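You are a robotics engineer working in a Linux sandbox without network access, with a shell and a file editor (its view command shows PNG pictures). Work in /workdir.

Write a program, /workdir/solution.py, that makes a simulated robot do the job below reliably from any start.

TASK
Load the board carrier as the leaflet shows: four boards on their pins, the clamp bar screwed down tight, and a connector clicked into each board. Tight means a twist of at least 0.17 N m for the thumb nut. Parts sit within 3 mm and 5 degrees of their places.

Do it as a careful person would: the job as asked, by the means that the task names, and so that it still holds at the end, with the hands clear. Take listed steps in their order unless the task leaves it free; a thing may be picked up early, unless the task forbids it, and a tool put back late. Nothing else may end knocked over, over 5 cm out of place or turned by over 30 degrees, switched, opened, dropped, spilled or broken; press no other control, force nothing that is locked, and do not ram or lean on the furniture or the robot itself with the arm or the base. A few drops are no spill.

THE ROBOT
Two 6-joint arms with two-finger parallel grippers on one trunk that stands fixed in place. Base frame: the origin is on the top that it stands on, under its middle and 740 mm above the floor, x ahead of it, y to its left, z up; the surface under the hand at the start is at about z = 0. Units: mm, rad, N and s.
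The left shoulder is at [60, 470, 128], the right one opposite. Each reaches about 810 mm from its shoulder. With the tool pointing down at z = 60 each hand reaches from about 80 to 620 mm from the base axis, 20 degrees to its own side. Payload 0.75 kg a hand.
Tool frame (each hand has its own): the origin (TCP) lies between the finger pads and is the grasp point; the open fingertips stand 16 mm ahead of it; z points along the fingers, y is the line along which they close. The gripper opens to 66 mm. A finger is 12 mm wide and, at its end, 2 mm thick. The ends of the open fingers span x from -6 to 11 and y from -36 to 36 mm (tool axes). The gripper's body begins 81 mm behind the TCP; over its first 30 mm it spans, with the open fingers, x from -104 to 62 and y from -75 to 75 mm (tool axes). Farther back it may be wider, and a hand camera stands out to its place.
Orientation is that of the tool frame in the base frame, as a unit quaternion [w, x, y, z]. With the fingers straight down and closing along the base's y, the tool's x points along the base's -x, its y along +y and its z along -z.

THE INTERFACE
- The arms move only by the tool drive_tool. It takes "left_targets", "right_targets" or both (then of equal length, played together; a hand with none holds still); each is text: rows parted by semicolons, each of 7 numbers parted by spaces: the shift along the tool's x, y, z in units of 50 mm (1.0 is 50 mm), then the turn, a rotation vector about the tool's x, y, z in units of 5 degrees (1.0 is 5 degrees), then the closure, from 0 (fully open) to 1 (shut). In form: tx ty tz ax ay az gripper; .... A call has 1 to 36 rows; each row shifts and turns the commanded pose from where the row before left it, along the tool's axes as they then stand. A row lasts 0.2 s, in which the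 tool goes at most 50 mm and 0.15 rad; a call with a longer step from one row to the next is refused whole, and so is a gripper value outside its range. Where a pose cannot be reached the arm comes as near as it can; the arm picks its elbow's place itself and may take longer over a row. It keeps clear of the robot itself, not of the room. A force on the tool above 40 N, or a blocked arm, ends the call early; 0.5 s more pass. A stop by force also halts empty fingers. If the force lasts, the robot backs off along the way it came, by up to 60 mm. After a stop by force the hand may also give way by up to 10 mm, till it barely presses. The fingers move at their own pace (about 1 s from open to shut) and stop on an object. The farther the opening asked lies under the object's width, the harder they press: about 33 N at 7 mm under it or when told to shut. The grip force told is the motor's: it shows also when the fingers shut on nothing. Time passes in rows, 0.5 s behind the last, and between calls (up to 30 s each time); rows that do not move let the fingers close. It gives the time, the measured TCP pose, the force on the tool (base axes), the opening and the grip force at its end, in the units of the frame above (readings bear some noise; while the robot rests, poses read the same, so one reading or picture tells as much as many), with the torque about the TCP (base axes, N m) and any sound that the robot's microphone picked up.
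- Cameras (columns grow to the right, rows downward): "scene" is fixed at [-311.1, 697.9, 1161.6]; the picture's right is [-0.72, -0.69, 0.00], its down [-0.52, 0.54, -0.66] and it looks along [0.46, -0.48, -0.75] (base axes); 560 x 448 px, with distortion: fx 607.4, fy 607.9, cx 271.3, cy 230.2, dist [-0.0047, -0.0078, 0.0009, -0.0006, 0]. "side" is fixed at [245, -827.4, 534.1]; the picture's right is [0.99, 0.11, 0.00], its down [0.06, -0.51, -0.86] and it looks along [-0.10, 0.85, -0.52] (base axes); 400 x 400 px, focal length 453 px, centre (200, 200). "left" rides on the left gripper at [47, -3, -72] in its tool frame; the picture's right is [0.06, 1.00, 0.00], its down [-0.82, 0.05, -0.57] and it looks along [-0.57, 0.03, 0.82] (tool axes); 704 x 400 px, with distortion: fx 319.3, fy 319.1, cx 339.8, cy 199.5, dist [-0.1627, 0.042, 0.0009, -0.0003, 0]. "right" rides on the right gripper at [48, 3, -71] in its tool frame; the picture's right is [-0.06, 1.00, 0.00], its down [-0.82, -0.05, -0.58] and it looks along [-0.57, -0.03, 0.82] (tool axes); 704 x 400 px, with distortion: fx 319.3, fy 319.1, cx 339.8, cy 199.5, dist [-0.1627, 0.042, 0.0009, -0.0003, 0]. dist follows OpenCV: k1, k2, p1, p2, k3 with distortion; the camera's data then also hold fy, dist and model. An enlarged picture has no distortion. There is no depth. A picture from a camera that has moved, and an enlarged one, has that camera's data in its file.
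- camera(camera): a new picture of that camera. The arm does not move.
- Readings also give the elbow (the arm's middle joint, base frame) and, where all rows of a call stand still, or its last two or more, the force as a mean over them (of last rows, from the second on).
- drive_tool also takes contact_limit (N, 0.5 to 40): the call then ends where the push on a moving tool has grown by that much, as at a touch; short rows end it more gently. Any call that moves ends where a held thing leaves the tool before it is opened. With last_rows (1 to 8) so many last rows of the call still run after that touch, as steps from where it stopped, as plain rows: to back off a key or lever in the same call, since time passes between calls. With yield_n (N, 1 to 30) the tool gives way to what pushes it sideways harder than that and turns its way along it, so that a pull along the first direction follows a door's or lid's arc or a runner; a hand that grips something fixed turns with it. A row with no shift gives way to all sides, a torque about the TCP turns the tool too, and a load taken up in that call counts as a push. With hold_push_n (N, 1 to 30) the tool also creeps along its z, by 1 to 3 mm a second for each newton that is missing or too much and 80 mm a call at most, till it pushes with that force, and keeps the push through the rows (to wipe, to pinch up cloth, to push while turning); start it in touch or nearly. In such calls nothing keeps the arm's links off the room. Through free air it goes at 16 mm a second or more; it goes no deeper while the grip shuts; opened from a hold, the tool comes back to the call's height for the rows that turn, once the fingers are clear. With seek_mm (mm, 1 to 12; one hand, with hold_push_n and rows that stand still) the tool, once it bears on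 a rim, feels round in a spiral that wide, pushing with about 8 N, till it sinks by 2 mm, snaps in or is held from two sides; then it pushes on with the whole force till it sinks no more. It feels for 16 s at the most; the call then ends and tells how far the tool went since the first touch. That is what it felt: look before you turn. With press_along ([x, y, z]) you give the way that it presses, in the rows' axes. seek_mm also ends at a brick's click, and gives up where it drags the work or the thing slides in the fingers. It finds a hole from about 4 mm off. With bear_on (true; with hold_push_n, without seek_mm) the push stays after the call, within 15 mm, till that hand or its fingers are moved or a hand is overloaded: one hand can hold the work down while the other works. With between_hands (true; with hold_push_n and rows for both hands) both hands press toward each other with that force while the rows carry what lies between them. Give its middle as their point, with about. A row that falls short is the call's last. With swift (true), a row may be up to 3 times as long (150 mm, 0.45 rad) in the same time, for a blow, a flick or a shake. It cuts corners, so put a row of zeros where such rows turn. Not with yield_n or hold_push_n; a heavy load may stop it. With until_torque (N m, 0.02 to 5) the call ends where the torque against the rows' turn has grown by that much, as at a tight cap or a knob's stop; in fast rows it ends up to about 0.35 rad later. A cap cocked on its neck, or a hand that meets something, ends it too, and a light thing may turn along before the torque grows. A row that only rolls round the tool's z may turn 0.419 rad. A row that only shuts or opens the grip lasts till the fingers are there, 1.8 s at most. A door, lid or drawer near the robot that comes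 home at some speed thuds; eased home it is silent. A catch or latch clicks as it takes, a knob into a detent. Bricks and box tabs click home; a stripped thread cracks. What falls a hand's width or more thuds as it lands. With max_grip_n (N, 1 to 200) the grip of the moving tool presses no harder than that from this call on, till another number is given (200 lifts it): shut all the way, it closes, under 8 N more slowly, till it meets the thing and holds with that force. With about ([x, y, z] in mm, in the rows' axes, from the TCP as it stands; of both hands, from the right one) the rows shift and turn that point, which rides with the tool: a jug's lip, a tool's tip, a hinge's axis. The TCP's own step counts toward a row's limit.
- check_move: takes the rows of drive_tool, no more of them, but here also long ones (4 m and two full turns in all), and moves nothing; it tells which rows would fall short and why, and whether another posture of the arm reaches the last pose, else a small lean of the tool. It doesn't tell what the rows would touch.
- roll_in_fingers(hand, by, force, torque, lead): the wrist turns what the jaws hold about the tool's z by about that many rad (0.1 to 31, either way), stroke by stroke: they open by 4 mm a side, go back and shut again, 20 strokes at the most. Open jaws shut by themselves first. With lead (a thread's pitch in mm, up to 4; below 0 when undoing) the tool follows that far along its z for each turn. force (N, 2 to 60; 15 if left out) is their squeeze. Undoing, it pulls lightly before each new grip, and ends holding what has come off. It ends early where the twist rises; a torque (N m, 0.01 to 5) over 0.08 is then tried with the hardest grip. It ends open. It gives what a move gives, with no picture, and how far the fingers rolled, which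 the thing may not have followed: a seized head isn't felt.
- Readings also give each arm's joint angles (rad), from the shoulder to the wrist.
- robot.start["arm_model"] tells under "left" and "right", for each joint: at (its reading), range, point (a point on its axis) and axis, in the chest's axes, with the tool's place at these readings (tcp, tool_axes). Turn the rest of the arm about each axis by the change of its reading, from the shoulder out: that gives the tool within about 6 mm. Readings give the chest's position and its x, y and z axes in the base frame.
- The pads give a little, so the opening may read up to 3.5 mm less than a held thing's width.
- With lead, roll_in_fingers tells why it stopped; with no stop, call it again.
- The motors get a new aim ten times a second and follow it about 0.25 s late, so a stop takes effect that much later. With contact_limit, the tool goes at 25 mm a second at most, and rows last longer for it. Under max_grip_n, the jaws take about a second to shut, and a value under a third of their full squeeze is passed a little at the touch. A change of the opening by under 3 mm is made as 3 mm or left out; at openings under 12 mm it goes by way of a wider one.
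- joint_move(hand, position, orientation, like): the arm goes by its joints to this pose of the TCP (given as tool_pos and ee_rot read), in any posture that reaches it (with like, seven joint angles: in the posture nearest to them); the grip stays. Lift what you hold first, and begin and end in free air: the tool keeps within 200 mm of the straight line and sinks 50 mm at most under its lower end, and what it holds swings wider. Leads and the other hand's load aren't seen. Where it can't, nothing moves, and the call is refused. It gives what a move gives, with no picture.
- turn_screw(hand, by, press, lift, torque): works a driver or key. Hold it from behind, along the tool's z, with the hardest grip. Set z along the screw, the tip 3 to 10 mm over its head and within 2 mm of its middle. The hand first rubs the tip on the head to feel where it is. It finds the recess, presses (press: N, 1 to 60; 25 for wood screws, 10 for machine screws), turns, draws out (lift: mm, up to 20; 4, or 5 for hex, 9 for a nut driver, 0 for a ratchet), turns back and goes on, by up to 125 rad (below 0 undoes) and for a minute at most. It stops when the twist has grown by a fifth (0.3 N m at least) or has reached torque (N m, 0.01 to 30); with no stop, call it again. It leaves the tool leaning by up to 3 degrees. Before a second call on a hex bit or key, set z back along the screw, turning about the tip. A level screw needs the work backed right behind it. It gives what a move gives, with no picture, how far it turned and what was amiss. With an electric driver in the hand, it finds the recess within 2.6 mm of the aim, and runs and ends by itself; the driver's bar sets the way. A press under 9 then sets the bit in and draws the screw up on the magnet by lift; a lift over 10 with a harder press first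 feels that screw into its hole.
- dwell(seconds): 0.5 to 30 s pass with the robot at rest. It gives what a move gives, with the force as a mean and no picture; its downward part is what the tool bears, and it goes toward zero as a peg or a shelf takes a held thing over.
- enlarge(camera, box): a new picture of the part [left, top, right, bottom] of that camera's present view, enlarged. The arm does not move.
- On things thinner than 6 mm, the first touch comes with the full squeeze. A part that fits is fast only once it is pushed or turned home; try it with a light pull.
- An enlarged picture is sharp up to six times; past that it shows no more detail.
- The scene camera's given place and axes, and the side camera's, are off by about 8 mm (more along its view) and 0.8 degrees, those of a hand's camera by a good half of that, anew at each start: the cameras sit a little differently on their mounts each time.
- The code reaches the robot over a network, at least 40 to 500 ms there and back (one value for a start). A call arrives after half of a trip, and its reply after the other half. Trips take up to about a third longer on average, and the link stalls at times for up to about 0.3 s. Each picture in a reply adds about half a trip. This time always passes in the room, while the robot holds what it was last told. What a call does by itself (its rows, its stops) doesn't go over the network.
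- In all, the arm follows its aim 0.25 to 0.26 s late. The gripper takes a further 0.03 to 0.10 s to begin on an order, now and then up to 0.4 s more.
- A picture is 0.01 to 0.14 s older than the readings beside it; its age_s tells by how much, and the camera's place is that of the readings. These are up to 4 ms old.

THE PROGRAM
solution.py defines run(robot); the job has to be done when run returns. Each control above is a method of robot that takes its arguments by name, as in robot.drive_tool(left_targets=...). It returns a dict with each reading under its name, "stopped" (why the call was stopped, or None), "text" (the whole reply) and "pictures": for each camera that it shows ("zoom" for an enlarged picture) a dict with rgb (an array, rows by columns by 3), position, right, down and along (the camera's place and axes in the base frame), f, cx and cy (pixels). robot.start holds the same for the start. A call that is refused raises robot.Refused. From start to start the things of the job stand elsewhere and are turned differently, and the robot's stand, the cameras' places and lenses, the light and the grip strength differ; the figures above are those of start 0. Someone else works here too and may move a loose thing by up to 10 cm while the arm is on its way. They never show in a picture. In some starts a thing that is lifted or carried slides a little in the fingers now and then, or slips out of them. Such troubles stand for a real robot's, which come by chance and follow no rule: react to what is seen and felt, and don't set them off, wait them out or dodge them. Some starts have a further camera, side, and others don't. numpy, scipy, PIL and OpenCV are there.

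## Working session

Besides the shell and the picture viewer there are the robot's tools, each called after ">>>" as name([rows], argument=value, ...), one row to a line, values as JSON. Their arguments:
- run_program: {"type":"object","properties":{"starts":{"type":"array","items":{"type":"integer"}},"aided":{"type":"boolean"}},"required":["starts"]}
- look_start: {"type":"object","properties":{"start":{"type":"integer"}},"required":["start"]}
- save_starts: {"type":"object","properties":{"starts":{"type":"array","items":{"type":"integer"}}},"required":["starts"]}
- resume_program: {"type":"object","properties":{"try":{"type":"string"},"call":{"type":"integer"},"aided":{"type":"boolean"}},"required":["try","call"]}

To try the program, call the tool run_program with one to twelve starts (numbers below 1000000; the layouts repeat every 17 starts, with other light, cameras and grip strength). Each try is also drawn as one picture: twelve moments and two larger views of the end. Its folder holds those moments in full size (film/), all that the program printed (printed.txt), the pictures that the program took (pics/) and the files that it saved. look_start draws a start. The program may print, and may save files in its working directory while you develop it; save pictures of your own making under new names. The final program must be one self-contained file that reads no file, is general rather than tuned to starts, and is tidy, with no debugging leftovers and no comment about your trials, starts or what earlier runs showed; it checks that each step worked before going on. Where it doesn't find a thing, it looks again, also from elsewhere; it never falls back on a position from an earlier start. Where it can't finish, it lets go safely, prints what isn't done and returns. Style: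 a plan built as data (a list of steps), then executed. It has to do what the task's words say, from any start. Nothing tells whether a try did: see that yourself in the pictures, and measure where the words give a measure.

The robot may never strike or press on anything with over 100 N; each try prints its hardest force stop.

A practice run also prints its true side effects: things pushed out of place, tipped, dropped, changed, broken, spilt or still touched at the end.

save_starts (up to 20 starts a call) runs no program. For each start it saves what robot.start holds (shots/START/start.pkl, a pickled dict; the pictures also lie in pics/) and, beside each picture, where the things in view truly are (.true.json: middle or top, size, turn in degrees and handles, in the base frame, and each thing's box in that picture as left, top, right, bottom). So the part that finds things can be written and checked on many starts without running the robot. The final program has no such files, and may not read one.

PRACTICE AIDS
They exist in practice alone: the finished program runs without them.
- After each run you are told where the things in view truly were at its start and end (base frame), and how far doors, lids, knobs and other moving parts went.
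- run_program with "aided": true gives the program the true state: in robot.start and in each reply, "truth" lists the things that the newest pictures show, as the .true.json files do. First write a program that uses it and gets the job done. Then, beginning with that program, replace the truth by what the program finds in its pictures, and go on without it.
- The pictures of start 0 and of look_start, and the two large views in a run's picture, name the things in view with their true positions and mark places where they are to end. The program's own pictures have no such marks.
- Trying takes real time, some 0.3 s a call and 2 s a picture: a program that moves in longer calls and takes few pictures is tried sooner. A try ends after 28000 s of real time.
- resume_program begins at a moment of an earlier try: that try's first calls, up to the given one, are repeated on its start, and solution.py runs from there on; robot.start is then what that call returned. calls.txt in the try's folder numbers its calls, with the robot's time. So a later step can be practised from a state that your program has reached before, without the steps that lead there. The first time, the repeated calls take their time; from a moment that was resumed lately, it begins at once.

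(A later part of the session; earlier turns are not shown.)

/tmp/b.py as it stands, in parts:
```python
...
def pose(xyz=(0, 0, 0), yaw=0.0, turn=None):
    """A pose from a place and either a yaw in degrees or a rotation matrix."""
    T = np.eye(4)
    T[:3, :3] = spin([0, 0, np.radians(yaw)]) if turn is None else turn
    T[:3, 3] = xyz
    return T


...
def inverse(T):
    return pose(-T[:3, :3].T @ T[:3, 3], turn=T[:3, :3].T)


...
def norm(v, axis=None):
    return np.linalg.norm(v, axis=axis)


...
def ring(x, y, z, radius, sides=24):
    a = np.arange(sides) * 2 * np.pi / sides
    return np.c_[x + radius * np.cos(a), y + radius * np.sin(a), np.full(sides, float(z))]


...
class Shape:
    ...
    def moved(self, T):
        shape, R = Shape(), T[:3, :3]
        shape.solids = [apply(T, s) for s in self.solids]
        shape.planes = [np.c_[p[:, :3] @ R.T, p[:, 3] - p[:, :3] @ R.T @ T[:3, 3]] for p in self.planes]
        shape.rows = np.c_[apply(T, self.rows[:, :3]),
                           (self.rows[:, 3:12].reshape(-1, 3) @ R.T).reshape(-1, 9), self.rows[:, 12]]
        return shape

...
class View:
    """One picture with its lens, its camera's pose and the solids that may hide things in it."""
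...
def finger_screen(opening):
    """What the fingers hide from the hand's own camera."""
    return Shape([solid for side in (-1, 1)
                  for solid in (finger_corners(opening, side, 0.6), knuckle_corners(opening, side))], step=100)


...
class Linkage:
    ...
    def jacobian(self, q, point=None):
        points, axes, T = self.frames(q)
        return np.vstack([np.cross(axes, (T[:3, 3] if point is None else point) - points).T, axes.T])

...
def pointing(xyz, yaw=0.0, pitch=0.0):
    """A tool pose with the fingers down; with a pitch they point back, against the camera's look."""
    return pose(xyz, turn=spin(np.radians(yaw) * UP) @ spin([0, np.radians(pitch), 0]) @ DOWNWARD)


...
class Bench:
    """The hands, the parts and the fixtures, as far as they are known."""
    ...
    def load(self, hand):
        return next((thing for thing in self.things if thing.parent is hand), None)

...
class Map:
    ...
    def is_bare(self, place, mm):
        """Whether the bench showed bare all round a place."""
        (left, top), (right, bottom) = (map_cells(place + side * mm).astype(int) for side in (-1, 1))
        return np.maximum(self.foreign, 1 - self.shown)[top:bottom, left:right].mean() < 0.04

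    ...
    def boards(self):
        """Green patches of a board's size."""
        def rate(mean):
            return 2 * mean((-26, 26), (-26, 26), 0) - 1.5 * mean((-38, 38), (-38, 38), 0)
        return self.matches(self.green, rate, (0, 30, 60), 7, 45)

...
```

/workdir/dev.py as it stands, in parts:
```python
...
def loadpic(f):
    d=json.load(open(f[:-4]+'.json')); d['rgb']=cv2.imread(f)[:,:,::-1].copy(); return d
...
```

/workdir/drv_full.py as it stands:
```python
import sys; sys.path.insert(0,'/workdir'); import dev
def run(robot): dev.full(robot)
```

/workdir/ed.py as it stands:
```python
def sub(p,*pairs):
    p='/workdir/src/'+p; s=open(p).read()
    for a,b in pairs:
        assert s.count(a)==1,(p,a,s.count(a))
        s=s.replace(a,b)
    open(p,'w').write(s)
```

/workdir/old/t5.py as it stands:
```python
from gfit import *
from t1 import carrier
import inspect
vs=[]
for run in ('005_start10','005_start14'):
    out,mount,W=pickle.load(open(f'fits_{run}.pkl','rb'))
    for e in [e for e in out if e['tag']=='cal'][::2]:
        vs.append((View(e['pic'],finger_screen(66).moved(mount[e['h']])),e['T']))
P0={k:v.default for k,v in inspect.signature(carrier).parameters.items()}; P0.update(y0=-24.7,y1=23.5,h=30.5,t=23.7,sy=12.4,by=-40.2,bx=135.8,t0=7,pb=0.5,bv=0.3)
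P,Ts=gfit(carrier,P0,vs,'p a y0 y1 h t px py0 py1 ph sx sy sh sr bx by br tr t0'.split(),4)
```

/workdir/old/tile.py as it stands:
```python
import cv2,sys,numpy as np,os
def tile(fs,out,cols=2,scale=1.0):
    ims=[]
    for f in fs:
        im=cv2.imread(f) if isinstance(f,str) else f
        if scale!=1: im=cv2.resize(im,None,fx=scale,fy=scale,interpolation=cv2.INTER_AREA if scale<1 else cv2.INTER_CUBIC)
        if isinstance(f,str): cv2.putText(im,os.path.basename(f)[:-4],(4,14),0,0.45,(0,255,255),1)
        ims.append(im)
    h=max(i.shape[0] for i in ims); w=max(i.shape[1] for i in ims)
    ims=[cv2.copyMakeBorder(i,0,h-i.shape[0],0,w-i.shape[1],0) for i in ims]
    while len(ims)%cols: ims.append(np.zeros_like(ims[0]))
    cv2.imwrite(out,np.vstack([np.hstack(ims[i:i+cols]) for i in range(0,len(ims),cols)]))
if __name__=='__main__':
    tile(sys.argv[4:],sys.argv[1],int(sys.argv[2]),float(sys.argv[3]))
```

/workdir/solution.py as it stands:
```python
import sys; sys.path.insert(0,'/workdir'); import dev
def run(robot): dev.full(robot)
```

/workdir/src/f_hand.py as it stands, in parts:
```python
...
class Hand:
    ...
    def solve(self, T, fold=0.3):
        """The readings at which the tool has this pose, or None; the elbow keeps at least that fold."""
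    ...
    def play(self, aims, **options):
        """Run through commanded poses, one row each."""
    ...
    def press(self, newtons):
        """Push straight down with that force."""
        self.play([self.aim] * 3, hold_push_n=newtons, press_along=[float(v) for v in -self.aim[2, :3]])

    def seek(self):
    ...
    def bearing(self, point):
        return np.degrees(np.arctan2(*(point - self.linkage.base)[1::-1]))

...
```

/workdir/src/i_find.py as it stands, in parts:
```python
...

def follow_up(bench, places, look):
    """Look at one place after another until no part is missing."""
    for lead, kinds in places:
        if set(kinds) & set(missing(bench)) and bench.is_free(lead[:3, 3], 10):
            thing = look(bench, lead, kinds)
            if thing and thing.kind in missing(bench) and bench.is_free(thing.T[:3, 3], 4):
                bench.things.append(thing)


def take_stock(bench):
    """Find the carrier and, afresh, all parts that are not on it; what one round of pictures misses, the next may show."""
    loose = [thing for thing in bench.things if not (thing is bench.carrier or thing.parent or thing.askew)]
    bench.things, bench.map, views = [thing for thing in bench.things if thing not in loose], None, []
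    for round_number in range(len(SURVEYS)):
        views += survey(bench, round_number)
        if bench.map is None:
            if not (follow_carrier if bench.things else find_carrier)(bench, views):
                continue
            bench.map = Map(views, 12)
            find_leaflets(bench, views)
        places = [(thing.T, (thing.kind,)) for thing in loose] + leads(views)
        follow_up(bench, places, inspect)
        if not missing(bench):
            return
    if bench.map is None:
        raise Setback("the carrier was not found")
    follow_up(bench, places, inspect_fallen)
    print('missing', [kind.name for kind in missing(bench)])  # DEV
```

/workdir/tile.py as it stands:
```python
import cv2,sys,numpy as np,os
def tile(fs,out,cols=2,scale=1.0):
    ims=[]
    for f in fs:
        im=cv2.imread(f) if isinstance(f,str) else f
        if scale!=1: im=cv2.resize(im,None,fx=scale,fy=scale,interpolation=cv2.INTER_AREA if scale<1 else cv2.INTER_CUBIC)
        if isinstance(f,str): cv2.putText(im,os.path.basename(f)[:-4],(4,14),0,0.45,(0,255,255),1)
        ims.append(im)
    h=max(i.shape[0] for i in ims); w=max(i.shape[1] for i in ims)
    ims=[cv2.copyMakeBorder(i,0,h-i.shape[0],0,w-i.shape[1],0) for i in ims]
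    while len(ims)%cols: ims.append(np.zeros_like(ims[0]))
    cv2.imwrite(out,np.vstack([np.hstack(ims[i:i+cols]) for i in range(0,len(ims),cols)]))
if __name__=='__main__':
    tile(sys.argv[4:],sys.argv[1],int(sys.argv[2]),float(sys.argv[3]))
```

```bash
cd /workdir; ls runs/050_start83/pics | head -70 | tr '\n' ' '; sed -n 60,75p runs/050_start83/log.txt | cut -c1-150; grep -n -A22 "^setback at 'board 4" runs/050_start83/log.txt | cut -c1-150; head -c 1500 t5.py; ls t*.py; head -20 t4.py t3.py
```

```text
000_left.json 000_left.png 000_right.json 000_right.png 000_scene.json 000_scene.png 000_side.json 000_side.png 008_left.json 008_left.png 009_right.json 009_right.png 013_left.json 013_left.png 015_left.json 015_left.png 017_left.json 017_left.png 020_left.json 020_left.png 023_left.json 023_left.png 030_right.json 030_right.png 032_right.json 032_right.png 034_right.json 034_right.png 037_right.json 037_right.png 040_right.json 040_right.png 046_zoom.json 046_zoom.png 048_zoom.json 048_zoom.png 051_zoom.json 051_zoom.png 053_zoom.json 053_zoom.png 058_zoom.json 058_zoom.png 060_zoom.json 060_zoom.png 063_zoom.json 063_zoom.png 065_zoom.json 065_zoom.png 068_zoom.json 068_zoom.png 069_zoom.json 069_zoom.png 071_zoom.json 071_zoom.png 072_zoom.json 072_zoom.png 074_zoom.json 074_zoom.png 075_zoom.json 075_zoom.png 078_zoom.json 078_zoom.png 079_zoom.json 079_zoom.png 083_zoom.json 083_zoom.png 084_zoom.json 084_zoom.png 088_zoom.json 088_zoom.png  56 fit_falle l board f=0.39 L=801 at [324.2 662.2  23.3] yaw 91.3 tilt 19.8 d [ 1.7  2.4  0.9  4.3 -1.9 91.3] 0.3s
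 57 fit_falle l board f=0.32 L=810 at [316.2 662.2  23.5] yaw -88.7 tilt 15.6 d [ -6.4   2.9   1.1   4.   -0.  -88.7] 0.3s
 58 fit_falle l board f=0.34 L=897 at [316.1 669.1  22.6] yaw 179.7 tilt 14.8 d [ -6.1   9.5   1.8   5.    0.3 179.6] 0.3s
 59 fit_falle l board f=0.40 L=761 at [324.2 660.5  13.2] yaw -178.4 tilt 18.7 d [   1.4    1.    -7.6   -0.9    4.  -179.2] 0.3s
 60 fit_falle l board f=0.45 L=838 at [326.4 660.5  12.9] yaw -179.2 tilt 10.1 d [ 2.2 -0.1 -0.2 -1.1 -8.6 -0.5] 0.5s
 61 cross_che l board f=0.29 L=847 at [324.3 661.5  15.3] yaw -178.3 tilt 11.8 d [  9.3   6.7 -20.9   1.2   1.5   0.7] 0.1s
missing ['board']
done: carrier and parts found
CK 121 board 1 on its pins
== board left 54 (0, 12) 2.7 True 0 121
 62 see_resti l board f=0.71 L=862 at [265.2 174.7  11.1] yaw -97.3 tilt 0.6 d [ 0.2 -0.4 -0.9 -0.4  0.4 -0.1] 0.1s
 63 see_resti l board f=0.80 L=850 at [265.  174.6  11.4] yaw -97.4 tilt 0.5 d [-0.1 -0.1  0.3 -0.4  0.3 -0.1] 0.1s
 64 see_held l board f=0.75 L=813 at [274.9 -87.7  69.6] yaw 134.6 tilt 1.2 d [ 0.  -0.3 -0.3  0.2 -0.   0.2] 0.1s
 65 see_resti l carri f=0.65 L=637 at [211.2 -24.6  -1.7] yaw 134.1 tilt 0.4 d [-0.   1.9 -1.7 -0.3  0.2  0. ] 0.1s
 66 see_held l board f=0.74 L=813 at [274.7 -88.2  45.2] yaw 134.1 tilt 0.3 d [-0.  -0.   0.1  0.  -0.  -0. ] 0.1s
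 67 see_resti l carri f=0.63 L=641 at [211.3 -24.4  -1.2] yaw 134.1 tilt 0.4 d [ 0.1  0.2 -1.2 -0.3  0.2 -0. ] 0.1s
139:setback at 'board 4 on its pins': no board was found
140-   TRACE next_leg:167 < install:293 < carry_out:71
141-   TRUTH [('d carrier', [207.0, -26.0, 31.0], 135.0, [0.0, 63.0]), ('sor board', [190.0, 262.0, 17.0], -98.0, [12.0, 23.0]), ('sor board', [228.0,
142- 92 sight_car r carri f=0.70 L=5825 at [211.3 -26.2   0.6] yaw 134.0 tilt 0.2 d [ 0.8 -0.7  0.6 -0.2  0.   7.9] 0.6s
143- 93 sight_car r carri f=0.45 L=5864 at [211.1 -26.3   0.9] yaw -45.9 tilt 0.3 d [ 0.6 -0.8  0.9 -0.3  0.2  7.9] 0.6s
144- 94 inspect l bar f=0.90 L=894 at [409.   55.2  10.3] yaw 83.2 tilt 0.1 d [ 0.1 -0.4 -1.7 -0.1  0.1  4.4] 0.1s
145- 95 confirm l bar f=0.91 L=894 at [409.   55.3  10.1] yaw 83.1 tilt 0.2 d [ 0.   0.1 -0.2 -0.1  0.  -0.1] 0.1s
146- 96 inspect r nut f=0.77 L=136 at [ 307.2 -370.2   -0.8] yaw 1.1 tilt 0.4 d [-0.1 -0.2 -0.8 -0.2  0.4  0.6] 0.0s
147- 97 confirm r nut f=0.81 L=135 at [ 307.3 -370.2   -0.9] yaw 1.3 tilt 0.5 d [ 0.1  0.  -0.  -0.1  0.   0.1] 0.0s
148- 98 inspect r conne f=0.65 L=323 at [ 397.7 -275.1   -1. ] yaw -83.8 tilt 0.2 d [-0.2 -0.  -1.   0.2 -0.   0. ] 0.2s
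149- 99 confirm r conne f=0.68 L=323 at [ 397.6 -275.1   -1.1] yaw -83.8 tilt 0.2 d [-0.1 -0.1 -0.1 -0.   0.1 -0. ] 0.1s
150-100 inspect r nut f=0.79 L=136 at [ 212.7 -302.    -0. ] yaw -0.8 tilt 0.0 d [ 0.5 -0.3 -0.   0.   0.  -0.9] 0.0s
151-101 confirm r nut f=0.77 L=136 at [ 212.9 -301.9   -0.2] yaw -0.8 tilt 0.1 d [ 0.1  0.2 -0.2  0.1  0.1  0. ] 0.0s
152-102 inspect r conne f=0.68 L=309 at [ 339.9 -216.8   -0.6] yaw 138.9 tilt 0.3 d [-0.1 -0.3 -0.6 -0.2 -0.3  0.2] 0.2s
153-103 confirm r conne f=0.68 L=278 at [ 339.9 -216.8   -0.4] yaw 138.9 tilt 0.3 d [-0.  -0.   0.2  0.   0.  -0. ] 0.1s
154-104 inspect r conne f=0.58 L=306 at [ 447.5 -173.2   -1.1] yaw -128.7 tilt 0.6 d [ 0.2  0.2 -1.1 -0.4 -0.4 -0. ] 0.2s
155-105 confirm r conne f=0.62 L=306 at [ 447.4 -173.2   -1.4] yaw -128.7 tilt 0.7 d [-0.  -0.  -0.3 -0.1 -0.  -0.1] 0.1s
156-106 inspect r conne f=0.66 L=309 at [ 188.9 -251.2    0.8] yaw 176.3 tilt 0.4 d [ 0.1  0.   0.8  0.1 -0.4  0. ] 0.3s
157-107 confirm r conne f=0.67 L=309 at [ 189.  -251.2    1.1] yaw 176.2 tilt 0.5 d [ 0.1  0.   0.3 -0.  -0.1 -0.1] 0.1s
158-108 inspect l board f=0.33 L=875 at [327.9 668.1  11.9] yaw 179.5 tilt 1.6 d [  5.9 -17.9  -0.1  -0.4  -2.4 179.5] 0.3s
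159-109 confirm l board f=0.31 L=875 at [328.  668.2  11.9] yaw 179.4 tilt 2.8 d [ 0.1  0.1  0.   1.2  0.2 -0.1] 0.1s
160-110 inspect l board f=0.56 L=886 at [194.7 262.4  12.7] yaw -98.3 tilt 0.2 d [ -5.3   2.4   0.7  -0.1   0.2 -98.3] 0.4s
161-111 confirm l board f=0.63 L=886 at [194.7 262.5  12.3] yaw -98.4 tilt 0.4 d [-0.   0.1 -0.4 -0.3  0.2 -0.1] 0.1s
from off import *
KN={'board carrier':CARRIER,'sensor board':BOARD,'clamp bar':BAR,'thumb nut':NUT,'sensor connector':CONNECTOR}
LEAF={0:(559,0,0),8:(618,-116,0)}
def mk(i):
    class R: start=pickle.load(open(f'shots/{i}/start.pkl','rb'))
    b=Bench(R); tr=truth(i); feet=[]; occ=[]
    for t in tr:
        T=pose((*t['centre'][:2],0),t['yaw'])
        if t['name'] in KN:
            k=KN[t['name']]; th=Thing(k,raised(T,k.level)); b.things.append(th)
            if k is CARRIER: b.carrier=th
        if 'leaflet' in t['name']: feet.append(turned(T,90)@pose((-96,0,0)))
        occ.append((T,np.array(t['size'][:2])/2))
    if i in LEAF: feet.append(pose(LEAF[i])@pose((-96,0,0)))
    b.leaflets=sum((leaflet_bulk(222).moved(T) for T in feet),Shape())
    class M:
        def is_bare(s,p,mm): return all(np.any(np.abs(apply(inverse(T),p)[:2])>h+mm) for T,h in occ)
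    b.map=M()
    for h in b.hands: h.angles=h.solve(b.rest(h))
    return b
def go(b,h,T):
    o=b.other(h); side=np.sign(h.linkage.base[1])
    if -side*o.T[1,3]<200+max(0,120-side*T[1,3]): o.angles=o.solve(b.rest(o))
    try: b.route(h,T); ok=''
    except NoWay: ok='!ROUTE'
    h.angles=h.angles_for(T); return ok
def sim(b,verbose=True):
    out=[]
    for title,action,*args in loading_plan(b):
        if action is plug_in:
            bd=occupant(b,BOARD,args[0])
            if not bd: out.append('nob'); continue
            action,args=install,(CONNECTOR,Seat(bd,pose(SOCKET)))
        if action is install:
         t1.py
t10.py
t11.py
t12.py
t13.py
t14.py
t2.py
t3.py
t4.py
t5.py
t6.py
t7.py
t8.py
t9.py
tile.py
==> t4.py <==
from dev import *
rng=np.random.default_rng(0)
for r in ('015_start20','015_start0'):
    D=pickle.load(open(f'runs/{r}/log.pkl','rb'))
    class R: start=D['start']
    b=Bench(R); b.carrier=Thing(CARRIER,D['carrier']); b.things=[b.carrier]
    for h,m in zip(b.hands,D['mounts']): h.mount=m
    S=[]
    for k,d in enumerate(D['data']):
        v=reload_sight(f'runs/{r}/o/{k:03d}.pkl')['view']; v.hand=b.hands[d['hand']=='right']
        if d['found']>0.55: S.append((v,d['local'],d['info'],d['found']))
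    def refit(S):
        out=[]
        for v,loc,info,f in S:
            v.hand.locate(v); old=v.camera@loc; T=b.carrier.T
            c=apply(old,[0,0,25]); start=pose(c-25*UP,yaw_of(old))
            fit=fit_edges([v],CARRIER.shape,start,spread(3,(0.4,0.4,0.5)),(1.5,1,0.7,0.5))
            out.append((v,inverse(v.camera)@fit.T,fit.information,fit.found))
        return out
    def resid(S):

==> t3.py <==
from dev import *
import copy
def grav(L,q):
    pts,axes,T=L.frames(q)
    ms=[((pts[1]+pts[2])/2,0.8,2),((pts[2]+pts[4])/2,0.7,4),(apply(T,[0,0,-170]),0.3,5),(apply(T,[-10,0,-100]),0.6,6)]
    return np.array([sum(m*9.81e-3*np.cross(p-pts[j],-UP)@axes[j] for p,m,n in ms if j<n) for j in range(6)])
def fitm(D,hn,terms,verbose=False):
    mount=D['mounts'][hn=='right']; L0=Linkage(D['start'],hn); data=[d for d in D['data'] if d['hand']==hn and d['found']>0.55]; T=D['carrier']
    sig=dict(off=[1.5,1.5,1.5,3,3,3],car=[1,1,.5],mrot=[.5]*3,mpos=[1]*3,comp=[.5]*6,base=[3,3,3,.5,.5],link=[3,3,3,3],back=[.5]*6,gsign=[.5]*6,scale=[.01]*6,harm=[.5]*12,foc=[.01])
    sig={k:np.array(v) for k,v in sig.items() if k in terms}; n=np.cumsum([0]+[len(v) for v in sig.values()])
    G=[grav(L0,d['angles']) for d in data]; W=[]
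    for d in data:
        lever=np.block([[np.eye(3),np.cross(np.eye(3),inverse(d['local'])[:3,3])],[np.zeros((3,3)),np.eye(3)]])
        W.append(np.linalg.inv(np.linalg.cholesky(np.linalg.inv(d['info'])+lever@np.diag(spread(.5,.1)**2)@lever.T+np.diag(spread(.2,.1)**2))))
    def res(x,raw=False):
        p={k:x[n[i]:n[i+1]]*v for i,(k,v) in enumerate(sig.items())}; g=lambda k,m:p.get(k,np.zeros(m))
        L=copy.copy(L0); l=g('link',4); L.upper=L0.upper+[l[0],0,l[1]]; L.fore=L0.fore+l[2]; L.tool=L0.tool+l[3]
        B=twist(np.r_[g('base',5)[:3],np.radians(g('base',5)[3:]),0]); M=mount@twist(np.r_[g('mpos',3),np.radians(g('mrot',3))])
        c=g('car',3); C=pose((T[0,3]+c[0],T[1,3]+c[1],0),yaw_of(T)+c[2]); out=[]
        for d,t,w in zip(data,G,W):
```

```bash
cd /workdir; cat > t15.py <<'E'
from dev import *
run_=sys.argv[1]; lo,hi=int(sys.argv[2]),int(sys.argv[3])
fs=[f for f in sorted(glob.glob(f'runs/{run_}/pics/*.png')) if lo<=int(os.path.basename(f)[:3].split('_')[0])<=hi and ('left' in f or 'right' in f)]
views=[]
for f in fs:
    v=View(loadpic(f)); v.camera=v.told
    mount=pose((47,0,-72),turn=np.array([[0,1,0],[-.82,0,-.57],[-.57,0,.82]]).T)
    v.screen=finger_screen(0).moved(v.told@inverse(mount)); views.append(v)
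m=Map(views,12)
for s,T in m.boards(): print(round(s,3),T[:2,3])
im=np.vstack([m.green,m.dark,m.foreign])
cv2.imwrite('v/a.png',(im[::-1,::-1]*255).astype(np.uint8)); print(fs)
E
python3 t15.py 050_start83 10 45; python3 tile.py v/b.png 2 0.8 runs/050_start83/pics/0{13,15,17,20,23}_left.png
```

```text
0.575 [266. 208.]
0.544 [179.97 224.56]
0.367 [249.81 253.52]
0.348 [276. 682.]
0.301 [232.59 175.71]
0.206 [287.38 279.61]
0.138 [595.12 -85.42]
['runs/050_start83/pics/013_left.png', 'runs/050_start83/pics/015_left.png', 'runs/050_start83/pics/017_left.png', 'runs/050_start83/pics/020_left.png', 'runs/050_start83/pics/023_left.png', 'runs/050_start83/pics/030_right.png', 'runs/050_start83/pics/032_right.png', 'runs/050_start83/pics/034_right.png', 'runs/050_start83/pics/037_right.png', 'runs/050_start83/pics/040_right.png']
```

View /workdir/v/a.png

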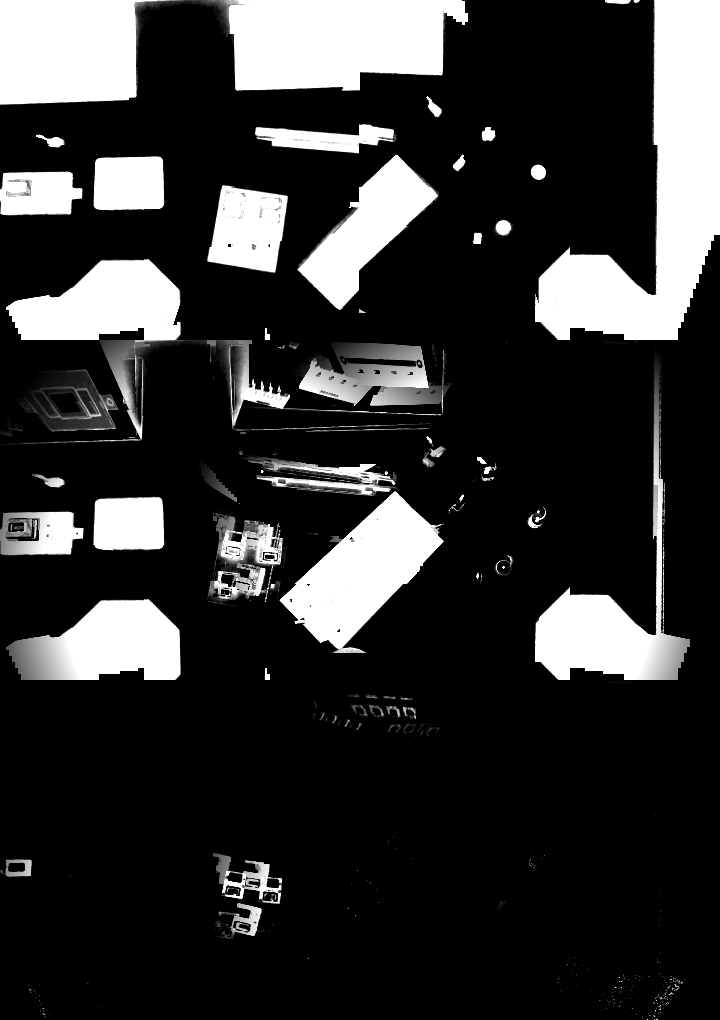

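View /workdir/v/b.png

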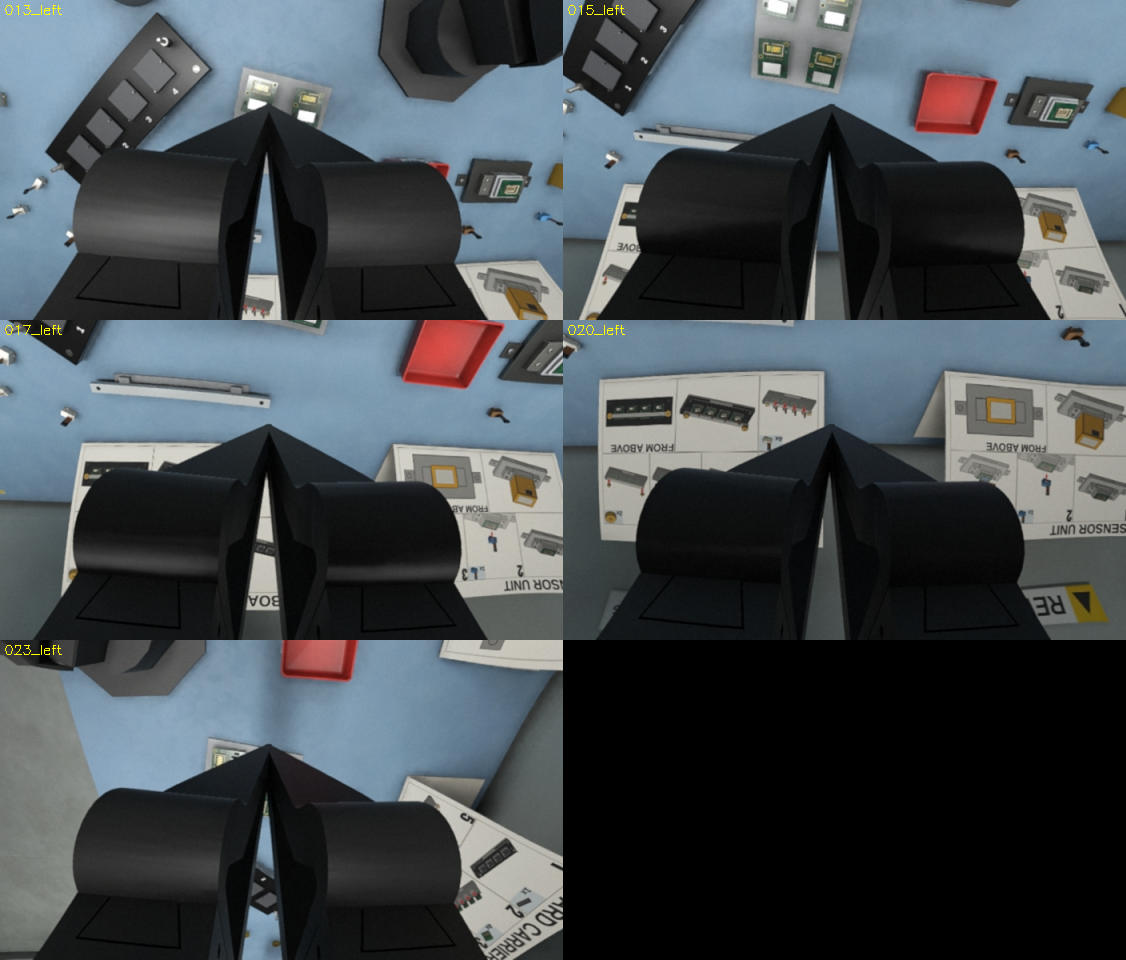

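```bash
cd /workdir; python3 - <<'E'
from ed import sub
sub('i_find.py',('''def follow_up(''','''def beside_boards(bench):
    """Places next to the loose boards that are known; glare may have taken the green off another one there."""
    places = [thing.T @ pose(step) for thing in bench.things if thing.kind is BOARD and thing.parent is None
              for step in ring(0, 0, 0, 78, 4)]
    return [(T, (BOARD,)) for T in places if not bench.map.is_bare(T[:3, 3], 15)]


def follow_up('''),
('''        follow_up(bench, places, inspect)
''','''        follow_up(bench, places, inspect)
        follow_up(bench, beside_boards(bench), inspect)
'''))
sub('f_hand.py',('''        """Push straight down with that force."""
        self.play([self.aim] * 3, hold_push_n=newtons, press_along=[float(v) for v in -self.aim[2, :3]])
''','''        """Push straight down with that force; the aim goes the way that the joints give, or it would push outward too."""
        J = self.linkage.jacobian(self.angles)[:3, :3]
        way = -J @ J[2] / norm(J @ J[2])
        self.play([self.aim] * 3, hold_push_n=float(-newtons * way[2]), press_along=(way @ self.aim[:3, :3]).tolist())
'''))
E
grep -n -A6 "^def ring" src/*.py; cat > /tmp/w.py <<'E'
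import sys; sys.path.insert(0,'/workdir')
from dev import *
class R: start=pickle.load(open('shots/0/start.pkl','rb'))
b=Bench(R); h=b.hands[1]
for p in ((278,-92,55),(265,67,55),(200,-280,55),(150,100,55)):
    q=h.solve(pointing(p,40)); J=h.linkage.jacobian(q)[:3,:3]; way=-J@J[2]/norm(J@J[2]); print(p,way,norm(way[:2])/way[2],np.degrees(np.arctan2(way[1],way[0])),h.bearing(np.array(p)))
print(ring(0,0,0,78,4))
E
python3 /tmp/w.py
```

```text
src/b_shape.py:12:def ring(x, y, z, radius, sides=24):
src/b_shape.py-13-    a = np.arange(sides) * 2 * np.pi / sides
src/b_shape.py-14-    return np.c_[x + radius * np.cos(a), y + radius * np.sin(a), np.full(sides, float(z))]
src/b_shape.py-15-
src/b_shape.py-16-
src/b_shape.py-17-def rod(x, y, *levels, sides=24):
src/b_shape.py-18-    """Corners of an upright round solid from (height, radius) pairs."""
(278, -92, 55) [-0.21 -0.36 -0.91] -0.4598091574703155 -119.97289058597137 60.02710941402863
(265, 67, 55) [-0.09 -0.22 -0.97] -0.24806413727403598 -110.89437922345788 69.10562077654212
(200, -280, 55) [-0.41 -0.56 -0.72] -0.9549813694237338 -126.3843518158359 53.615648184164115
(150, 100, 55) [-0.04 -0.23 -0.97] -0.2437028821920602 -98.97262661489638 81.02737338510362
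[[ 78.   0.   0.]
 [  0.  78.   0.]
 [-78.   0.   0.]
 [ -0. -78.   0.]]
```

```bash
cd /workdir; cp drv_full.py solution.py
```

```text
(no output)
```

>>> run_program(starts=[94,86,87,90,93,85], aided=true)

```text
start 94: the program ran to its end; ended at 1176 s after 665 calls; force stops 0; side effects: none; picture: runs/051_start94/film.png
truly, at the start (base frame, mm): board carrier middle [180.0, -194.0, 31.0], turned 156.0 degrees; sensor board middle [214.0, 68.0, 17.0], turned -93.0 degrees; sensor board middle [207.0, -5.0, 17.0], turned -98.0 degrees; sensor board middle [297.0, 61.0, 17.0], turned -96.0 degrees; sensor board middle [291.0, -13.0, 17.0], turned -92.0 degrees; clamp bar middle [427.0, -117.0, 17.0], turned -106.0 degrees; sensor connector middle [407.0, -357.0, 19.0], turned -17.0 degrees; sensor connector middle [217.0, -390.0, 19.0], turned -129.0 degrees; sensor connector middle [289.0, -390.0, 19.0], turned -33.0 degrees; sensor connector middle [378.0, -450.0, 19.0], turned -98.0 degrees; thumb nut middle [515.0, -485.0, 7.0], turned -138.0 degrees; thumb nut middle [335.0, -581.0, 7.0], turned 92.0 degrees; scorched sensor plug middle [414.0, 430.0, 19.0], turned -84.0 degrees; sensor unit leaflet middle [604.0, 460.0, 133.0], turned -90.0 degrees; red scrap tray middle [315.0, 260.0, 15.0], turned -90.0 degrees; carrier leaflet middle [605.0, -234.0, 133.0], turned -90.0 degrees
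truly, at the end (base frame, mm): board carrier middle [178.0, -198.0, 31.0], turned 157.0 degrees; sensor board middle [205.0, -210.0, 37.0], turned 157.0 degrees; sensor board middle [96.0, -163.0, 37.0], turned 157.0 degrees; sensor board middle [150.0, -186.0, 37.0], turned 157.0 degrees; sensor board middle [261.0, -234.0, 37.0], turned 157.0 degrees; clamp bar middle [173.0, -210.0, 47.0], turned -23.0 degrees; sensor connector middle [102.0, -149.0, 53.0], turned 157.0 degrees; sensor connector middle [211.0, -196.0, 53.0], turned 157.0 degrees; sensor connector middle [267.0, -220.0, 53.0], turned 157.0 degrees; sensor connector middle [156.0, -172.0, 53.0], turned 157.0 degrees; thumb nut middle [52.0, -157.0, 59.0], turned -146.0 degrees; thumb nut middle [294.0, -262.0, 59.0], turned -89.0 degrees; scorched sensor plug middle [414.0, 430.0, 19.0], turned -84.0 degrees; red scrap tray middle [315.0, 260.0, 15.0], turned -90.0 degrees; sensor unit leaflet middle [604.0, 460.0, 133.0], turned -90.0 degrees; carrier leaflet middle [605.0, -234.0, 133.0], turned -90.0 degrees

start 86: the program ran to its end; ended at 3756 s after 1561 calls; force stops 0; side effects: none; picture: runs/051_start86/film.png
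truly, at the start (base frame, mm): board carrier middle [302.0, -3.0, 31.0], turned -93.0 degrees; sensor board middle [251.0, 310.0, 17.0], turned -91.0 degrees; sensor board middle [247.0, 237.0, 17.0], turned -96.0 degrees; sensor board middle [335.0, 306.0, 17.0], turned -94.0 degrees; sensor board middle [331.0, 232.0, 17.0], turned -90.0 degrees; clamp bar middle [429.0, -47.0, 17.0], turned -89.0 degrees; sensor connector middle [257.0, -264.0, 19.0], turned 126.0 degrees; sensor connector middle [175.0, -45.0, 19.0], turned 115.0 degrees; sensor connector middle [360.0, -296.0, 19.0], turned -72.0 degrees; sensor connector middle [359.0, -253.0, 19.0], turned -89.0 degrees; thumb nut middle [187.0, 103.0, 7.0], turned -153.0 degrees; thumb nut middle [173.0, -247.0, 7.0], turned 109.0 degrees; bar rest middle [429.0, -47.0, 6.0], turned -89.0 degrees; board rest middle [291.0, 271.0, 6.0], turned -93.0 degrees; carrier leaflet middle [612.0, -90.0, 133.0], turned -92.0 degrees
truly, at the end (base frame, mm): board carrier middle [301.0, -3.0, 31.0], turned -93.0 degrees; sensor board middle [306.0, 86.0, 37.0], turned -93.0 degrees; sensor board middle [299.0, -33.0, 37.0], turned -93.0 degrees; sensor board middle [303.0, 27.0, 37.0], turned -93.0 degrees; sensor board middle [296.0, -93.0, 37.0], turned -93.0 degrees; clamp bar middle [314.0, -3.0, 47.0], turned 87.0 degrees; sensor connector middle [284.0, -32.0, 53.0], turned -94.0 degrees; sensor connector middle [281.0, -92.0, 53.0], turned -93.0 degrees; sensor connector middle [288.0, 28.0, 53.0], turned -93.0 degrees; sensor connector middle [359.0, -253.0, 19.0], turned -89.0 degrees; thumb nut middle [320.0, 128.0, 59.0], turned 86.0 degrees; thumb nut middle [305.0, -136.0, 59.0], turned -82.0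 degrees; red scrap tray middle [315.0, 460.0, 15.0], turned -90.0 degrees; board rest middle [291.0, 271.0, 6.0], turned -93.0 degrees; sensor unit leaflet middle [603.0, 660.0, 133.0], turned -90.0 degrees

start 87: the program ran to its end; ended at 1440 s after 827 calls; force stops 0; side effects: none; picture: runs/051_start87/film.png
truly, at the start (base frame, mm): board carrier middle [323.0, -3.0, 31.0], turned -88.0 degrees; sensor board middle [317.0, 314.0, 17.0], turned -80.0 degrees; sensor board middle [327.0, 240.0, 17.0], turned -85.0 degrees; sensor board middle [400.0, 325.0, 17.0], turned -83.0 degrees; sensor board middle [410.0, 252.0, 17.0], turned -79.0 degrees; clamp bar middle [420.0, -20.0, 17.0], turned -90.0 degrees; sensor connector middle [409.0, -214.0, 19.0], turned 150.0 degrees; sensor connector middle [137.0, -61.0, 19.0], turned 16.0 degrees; sensor connector middle [358.0, -291.0, 19.0], turned -84.0 degrees; sensor connector middle [188.0, -106.0, 19.0], turned 136.0 degrees; thumb nut middle [478.0, -299.0, 7.0], turned 3.0 degrees; thumb nut middle [481.0, -62.0, 7.0], turned -142.0 degrees; bar rest middle [420.0, -20.0, 6.0], turned -90.0 degrees; board rest middle [364.0, 283.0, 6.0], turned -82.0 degrees; carrier leaflet middle [616.0, 75.0, 133.0], turned -91.0 degrees; red scrap tray middle [315.0, 460.0, 15.0], turned -90.0 degrees
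truly, at the end (base frame, mm): board carrier middle [321.0, -3.0, 31.0], turned -88.0 degrees; sensor board middle [319.0, 27.0, 37.0], turned -87.0 degrees; sensor board middle [325.0, -92.0, 37.0], turned -88.0 degrees; sensor board middle [317.0, 87.0, 37.0], turned -87.0 degrees; sensor board middle [322.0, -32.0, 37.0], turned -88.0 degrees; clamp bar middle [334.0, -3.0, 47.0], turned -88.0 degrees; sensor connector middle [304.0, 27.0, 53.0], turned -87.0 degrees; sensor connector middle [307.0, -33.0, 53.0], turned -88.0 degrees; sensor connector middle [302.0, 86.0, 53.0], turned -87.0 degrees; sensor connector middle [310.0, -93.0, 53.0], turned -87.0 degrees; thumb nut middle [338.0, -134.0, 59.0], turned 139.0 degrees; thumb nut middle [327.0, 130.0, 59.0], turned -40.0 degrees; red scrap tray middle [315.0, 460.0, 15.0], turned -90.0 degrees; board rest middle [364.0, 283.0, 6.0], turned -82.0 degrees; sensor unit leaflet middle [603.0, 660.0, 133.0], turned -90.0 degrees

start 90: the program ran to its end; ended at 1174 s after 740 calls; force stops 0; side effects: none; picture: runs/051_start90/film.png
truly, at the start (base frame, mm): board carrier middle [180.0, 32.0, 31.0], turned 107.0 degrees; sensor board middle [328.0, 344.0, 17.0], turned -94.0 degrees; sensor board middle [321.0, 270.0, 17.0], turned -99.0 degrees; sensor board middle [412.0, 336.0, 17.0], turned -97.0 degrees; sensor board middle [405.0, 262.0, 17.0], turned -93.0 degrees; clamp bar middle [435.0, 60.0, 17.0], turned -89.0 degrees; sensor connector middle [215.0, -240.0, 19.0], turned -57.0 degrees; sensor connector middle [368.0, -171.0, 19.0], turned 73.0 degrees; sensor connector middle [331.0, 90.0, 19.0], turned -177.0 degrees; sensor connector middle [323.0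, -196.0, 19.0], turned 116.0 degrees; thumb nut middle [303.0, -297.0, 7.0], turned -32.0 degrees; thumb nut middle [473.0, -343.0, 7.0], turned 115.0 degrees; bar rest middle [435.0, 60.0, 6.0], turned -89.0 degrees; board rest middle [367.0, 303.0, 6.0], turned -96.0 degrees; carrier leaflet middle [595.0, 25.0, 133.0], turned -96.0 degrees; red scrap tray middle [315.0, 510.0, 15.0], turned -90.0 degrees
truly, at the end (base frame, mm): board carrier middle [181.0, 32.0, 31.0], turned 107.0 degrees; sensor board middle [172.0, 61.0, 37.0], turned 107.0 degrees; sensor board middle [206.0, -54.0, 37.0], turned 107.0 degrees; sensor board middle [155.0, 118.0, 37.0], turned 107.0 degrees; sensor board middle [189.0, 3.0, 37.0], turned 107.0 degrees; clamp bar middle [168.0, 28.0, 47.0], turned -73.0 degrees; sensor connector middle [169.0, 122.0, 53.0], turned 106.0 degrees; sensor connector middle [187.0, 65.0, 53.0], turned 106.0 degrees; sensor connector middle [204.0, 8.0, 53.0], turned 107.0 degrees; sensor connector middle [221.0, -49.0, 53.0], turned 107.0 degrees; thumb nut middle [207.0, -98.0, 59.0], turned 132.0 degrees; thumb nut middle [131.0, 155.0, 59.0], turned -62.0 degrees; red scrap tray middle [315.0, 510.0, 15.0], turned -90.0 degrees; board rest middle [367.0, 303.0, 6.0], turned -96.0 degrees; scorched sensor plug middle [414.0, 680.0, 19.0], turned -84.0 degrees; bar rest middle [435.0, 60.0, 6.0], turned -89.0 degrees

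start 93: the program ran to its end; ended at 2107 s after 1130 calls; force stops 0; side effects: none; picture: runs/051_start93/film.png
truly, at the start (base frame, mm): board carrier middle [145.0, -200.0, 31.0], turned 105.0 degrees; sensor board middle [245.0, 218.0, 17.0], turned -76.0 degrees; sensor board middle [261.0, 145.0, 17.0], turned -81.0 degrees; sensor board middle [327.0, 235.0, 17.0], turned -79.0 degrees; sensor board middle [343.0, 163.0, 17.0], turned -75.0 degrees; clamp bar middle [332.0, -224.0, 17.0], turned -110.0 degrees; sensor connector middle [474.0, -215.0, 19.0], turned -115.0 degrees; sensor connector middle [377.0, -418.0, 19.0], turned -161.0 degrees; sensor connector middle [503.0, -447.0, 19.0], turned 147.0 degrees; sensor connector middle [428.0, -409.0, 19.0], turned -121.0 degrees; thumb nut middle [464.0, -122.0, 7.0], turned 163.0 degrees; thumb nut middle [381.0, -510.0, 7.0], turned 31.0 degrees; scorched sensor plug middle [414.0, 530.0, 19.0], turned -84.0 degrees; sensor unit leaflet middle [604.0, 560.0, 133.0], turned -90.0 degrees; red scrap tray middle [315.0, 360.0, 15.0], turned -90.0 degrees; bar rest middle [332.0, -224.0, 6.0], turned -110.0 degrees
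truly, at the end (base frame, mm): board carrier middle [145.0, -200.0, 31.0], turned 105.0 degrees; sensor board middle [122.0, -113.0, 37.0], turned 105.0 degrees; sensor board middle [168.0, -286.0, 37.0], turned 104.0 degrees; sensor board middle [152.0, -229.0, 37.0], turned 105.0 degrees; sensor board middle [137.0, -171.0, 37.0], turned 105.0 degrees; clamp bar middle [134.0, -203.0, 48.0], turned -75.0 degrees; sensor connector middle [474.0, -215.0, 19.0], turned -115.0 degrees; sensor connector middle [377.0, -418.0, 19.0], turned -161.0 degrees; sensor connector middle [503.0, -447.0, 19.0], turned 147.0 degrees; sensor connector middle [428.0, -409.0, 19.0], turned -121.0 degrees; thumb nut middle [99.0, -75.0, 62.0], turned 29.0 degrees; thumb nut middle [167.0, -330.0, 58.0], turned -145.0 degrees; red scrap tray middle [315.0, 360.0, 15.0], turned -90.0 degrees; scorched sensor plug middle [414.0, 530.0, 19.0], turned -84.0 degrees; bar rest middle [332.0, -224.0, 6.0], turned -110.0 degrees; board rest middle [294.0, 190.0, 6.0], turned -78.0 degrees

start 85: the program ran to its end; ended at 1176 s after 726 calls; force stops 0; side effects: none; picture: runs/051_start85/film.png
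truly, at the start (base frame, mm): board carrier middle [252.0, -47.0, 31.0], turned -91.0 degrees; sensor board middle [113.0, 235.0, 17.0], turned -64.0 degrees; sensor board middle [142.0, 167.0, 17.0], turned -69.0 degrees; sensor board middle [189.0, 269.0, 17.0], turned -67.0 degrees; sensor board middle [219.0, 201.0, 17.0], turned -63.0 degrees; clamp bar middle [355.0, -33.0, 17.0], turned -90.0 degrees; sensor connector middle [262.0, -397.0, 19.0], turned -13.0 degrees; sensor connector middle [364.0, -237.0, 19.0], turned -39.0 degrees; sensor connector middle [352.0, -293.0, 19.0], turned -164.0 degrees; sensor connector middle [371.0, -330.0, 19.0], turned 92.0 degrees; thumb nut middle [193.0, -232.0, 7.0], turned -72.0 degrees; thumb nut middle [201.0, -295.0, 7.0], turned 35.0 degrees; bar rest middle [355.0, -33.0, 6.0], turned -90.0 degrees; carrier leaflet middle [508.0, -75.0, 133.0], turned -88.0 degrees; board rest middle [166.0, 218.0, 6.0], turned -66.0 degrees
truly, at the end (base frame, mm): board carrier middle [248.0, -47.0, 31.0], turned -91.0 degrees; sensor board middle [248.0, -17.0, 37.0], turned -91.0 degrees; sensor board middle [247.0, -137.0, 37.0], turned -91.0 degrees; sensor board middle [249.0, 43.0, 37.0], turned -91.0 degrees; sensor board middle [248.0, -77.0, 37.0], turned -91.0 degrees; clamp bar middle [261.0, -47.0, 47.0], turned 89.0 degrees; sensor connector middle [232.0, -76.0, 53.0], turned -91.0 degrees; sensor connector middle [234.0, 43.0, 53.0], turned -90.0 degrees; sensor connector middle [232.0, -137.0, 53.0], turned -91.0 degrees; sensor connector middle [233.0, -17.0, 53.0], turned -91.0 degrees; thumb nut middle [261.0, 85.0, 59.0], turned -157.0 degrees; thumb nut middle [258.0, -179.0, 59.0], turned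 -164.0 degrees; red scrap tray middle [265.0, 410.0, 15.0], turned -90.0 degrees; scorched sensor plug middle [364.0, 580.0, 19.0], turned -84.0 degrees; board rest middle [166.0, 218.0, 6.0], turned -66.0 degrees; sensor unit leaflet middle [554.0, 610.0, 133.0], turned -90.0 degrees
```

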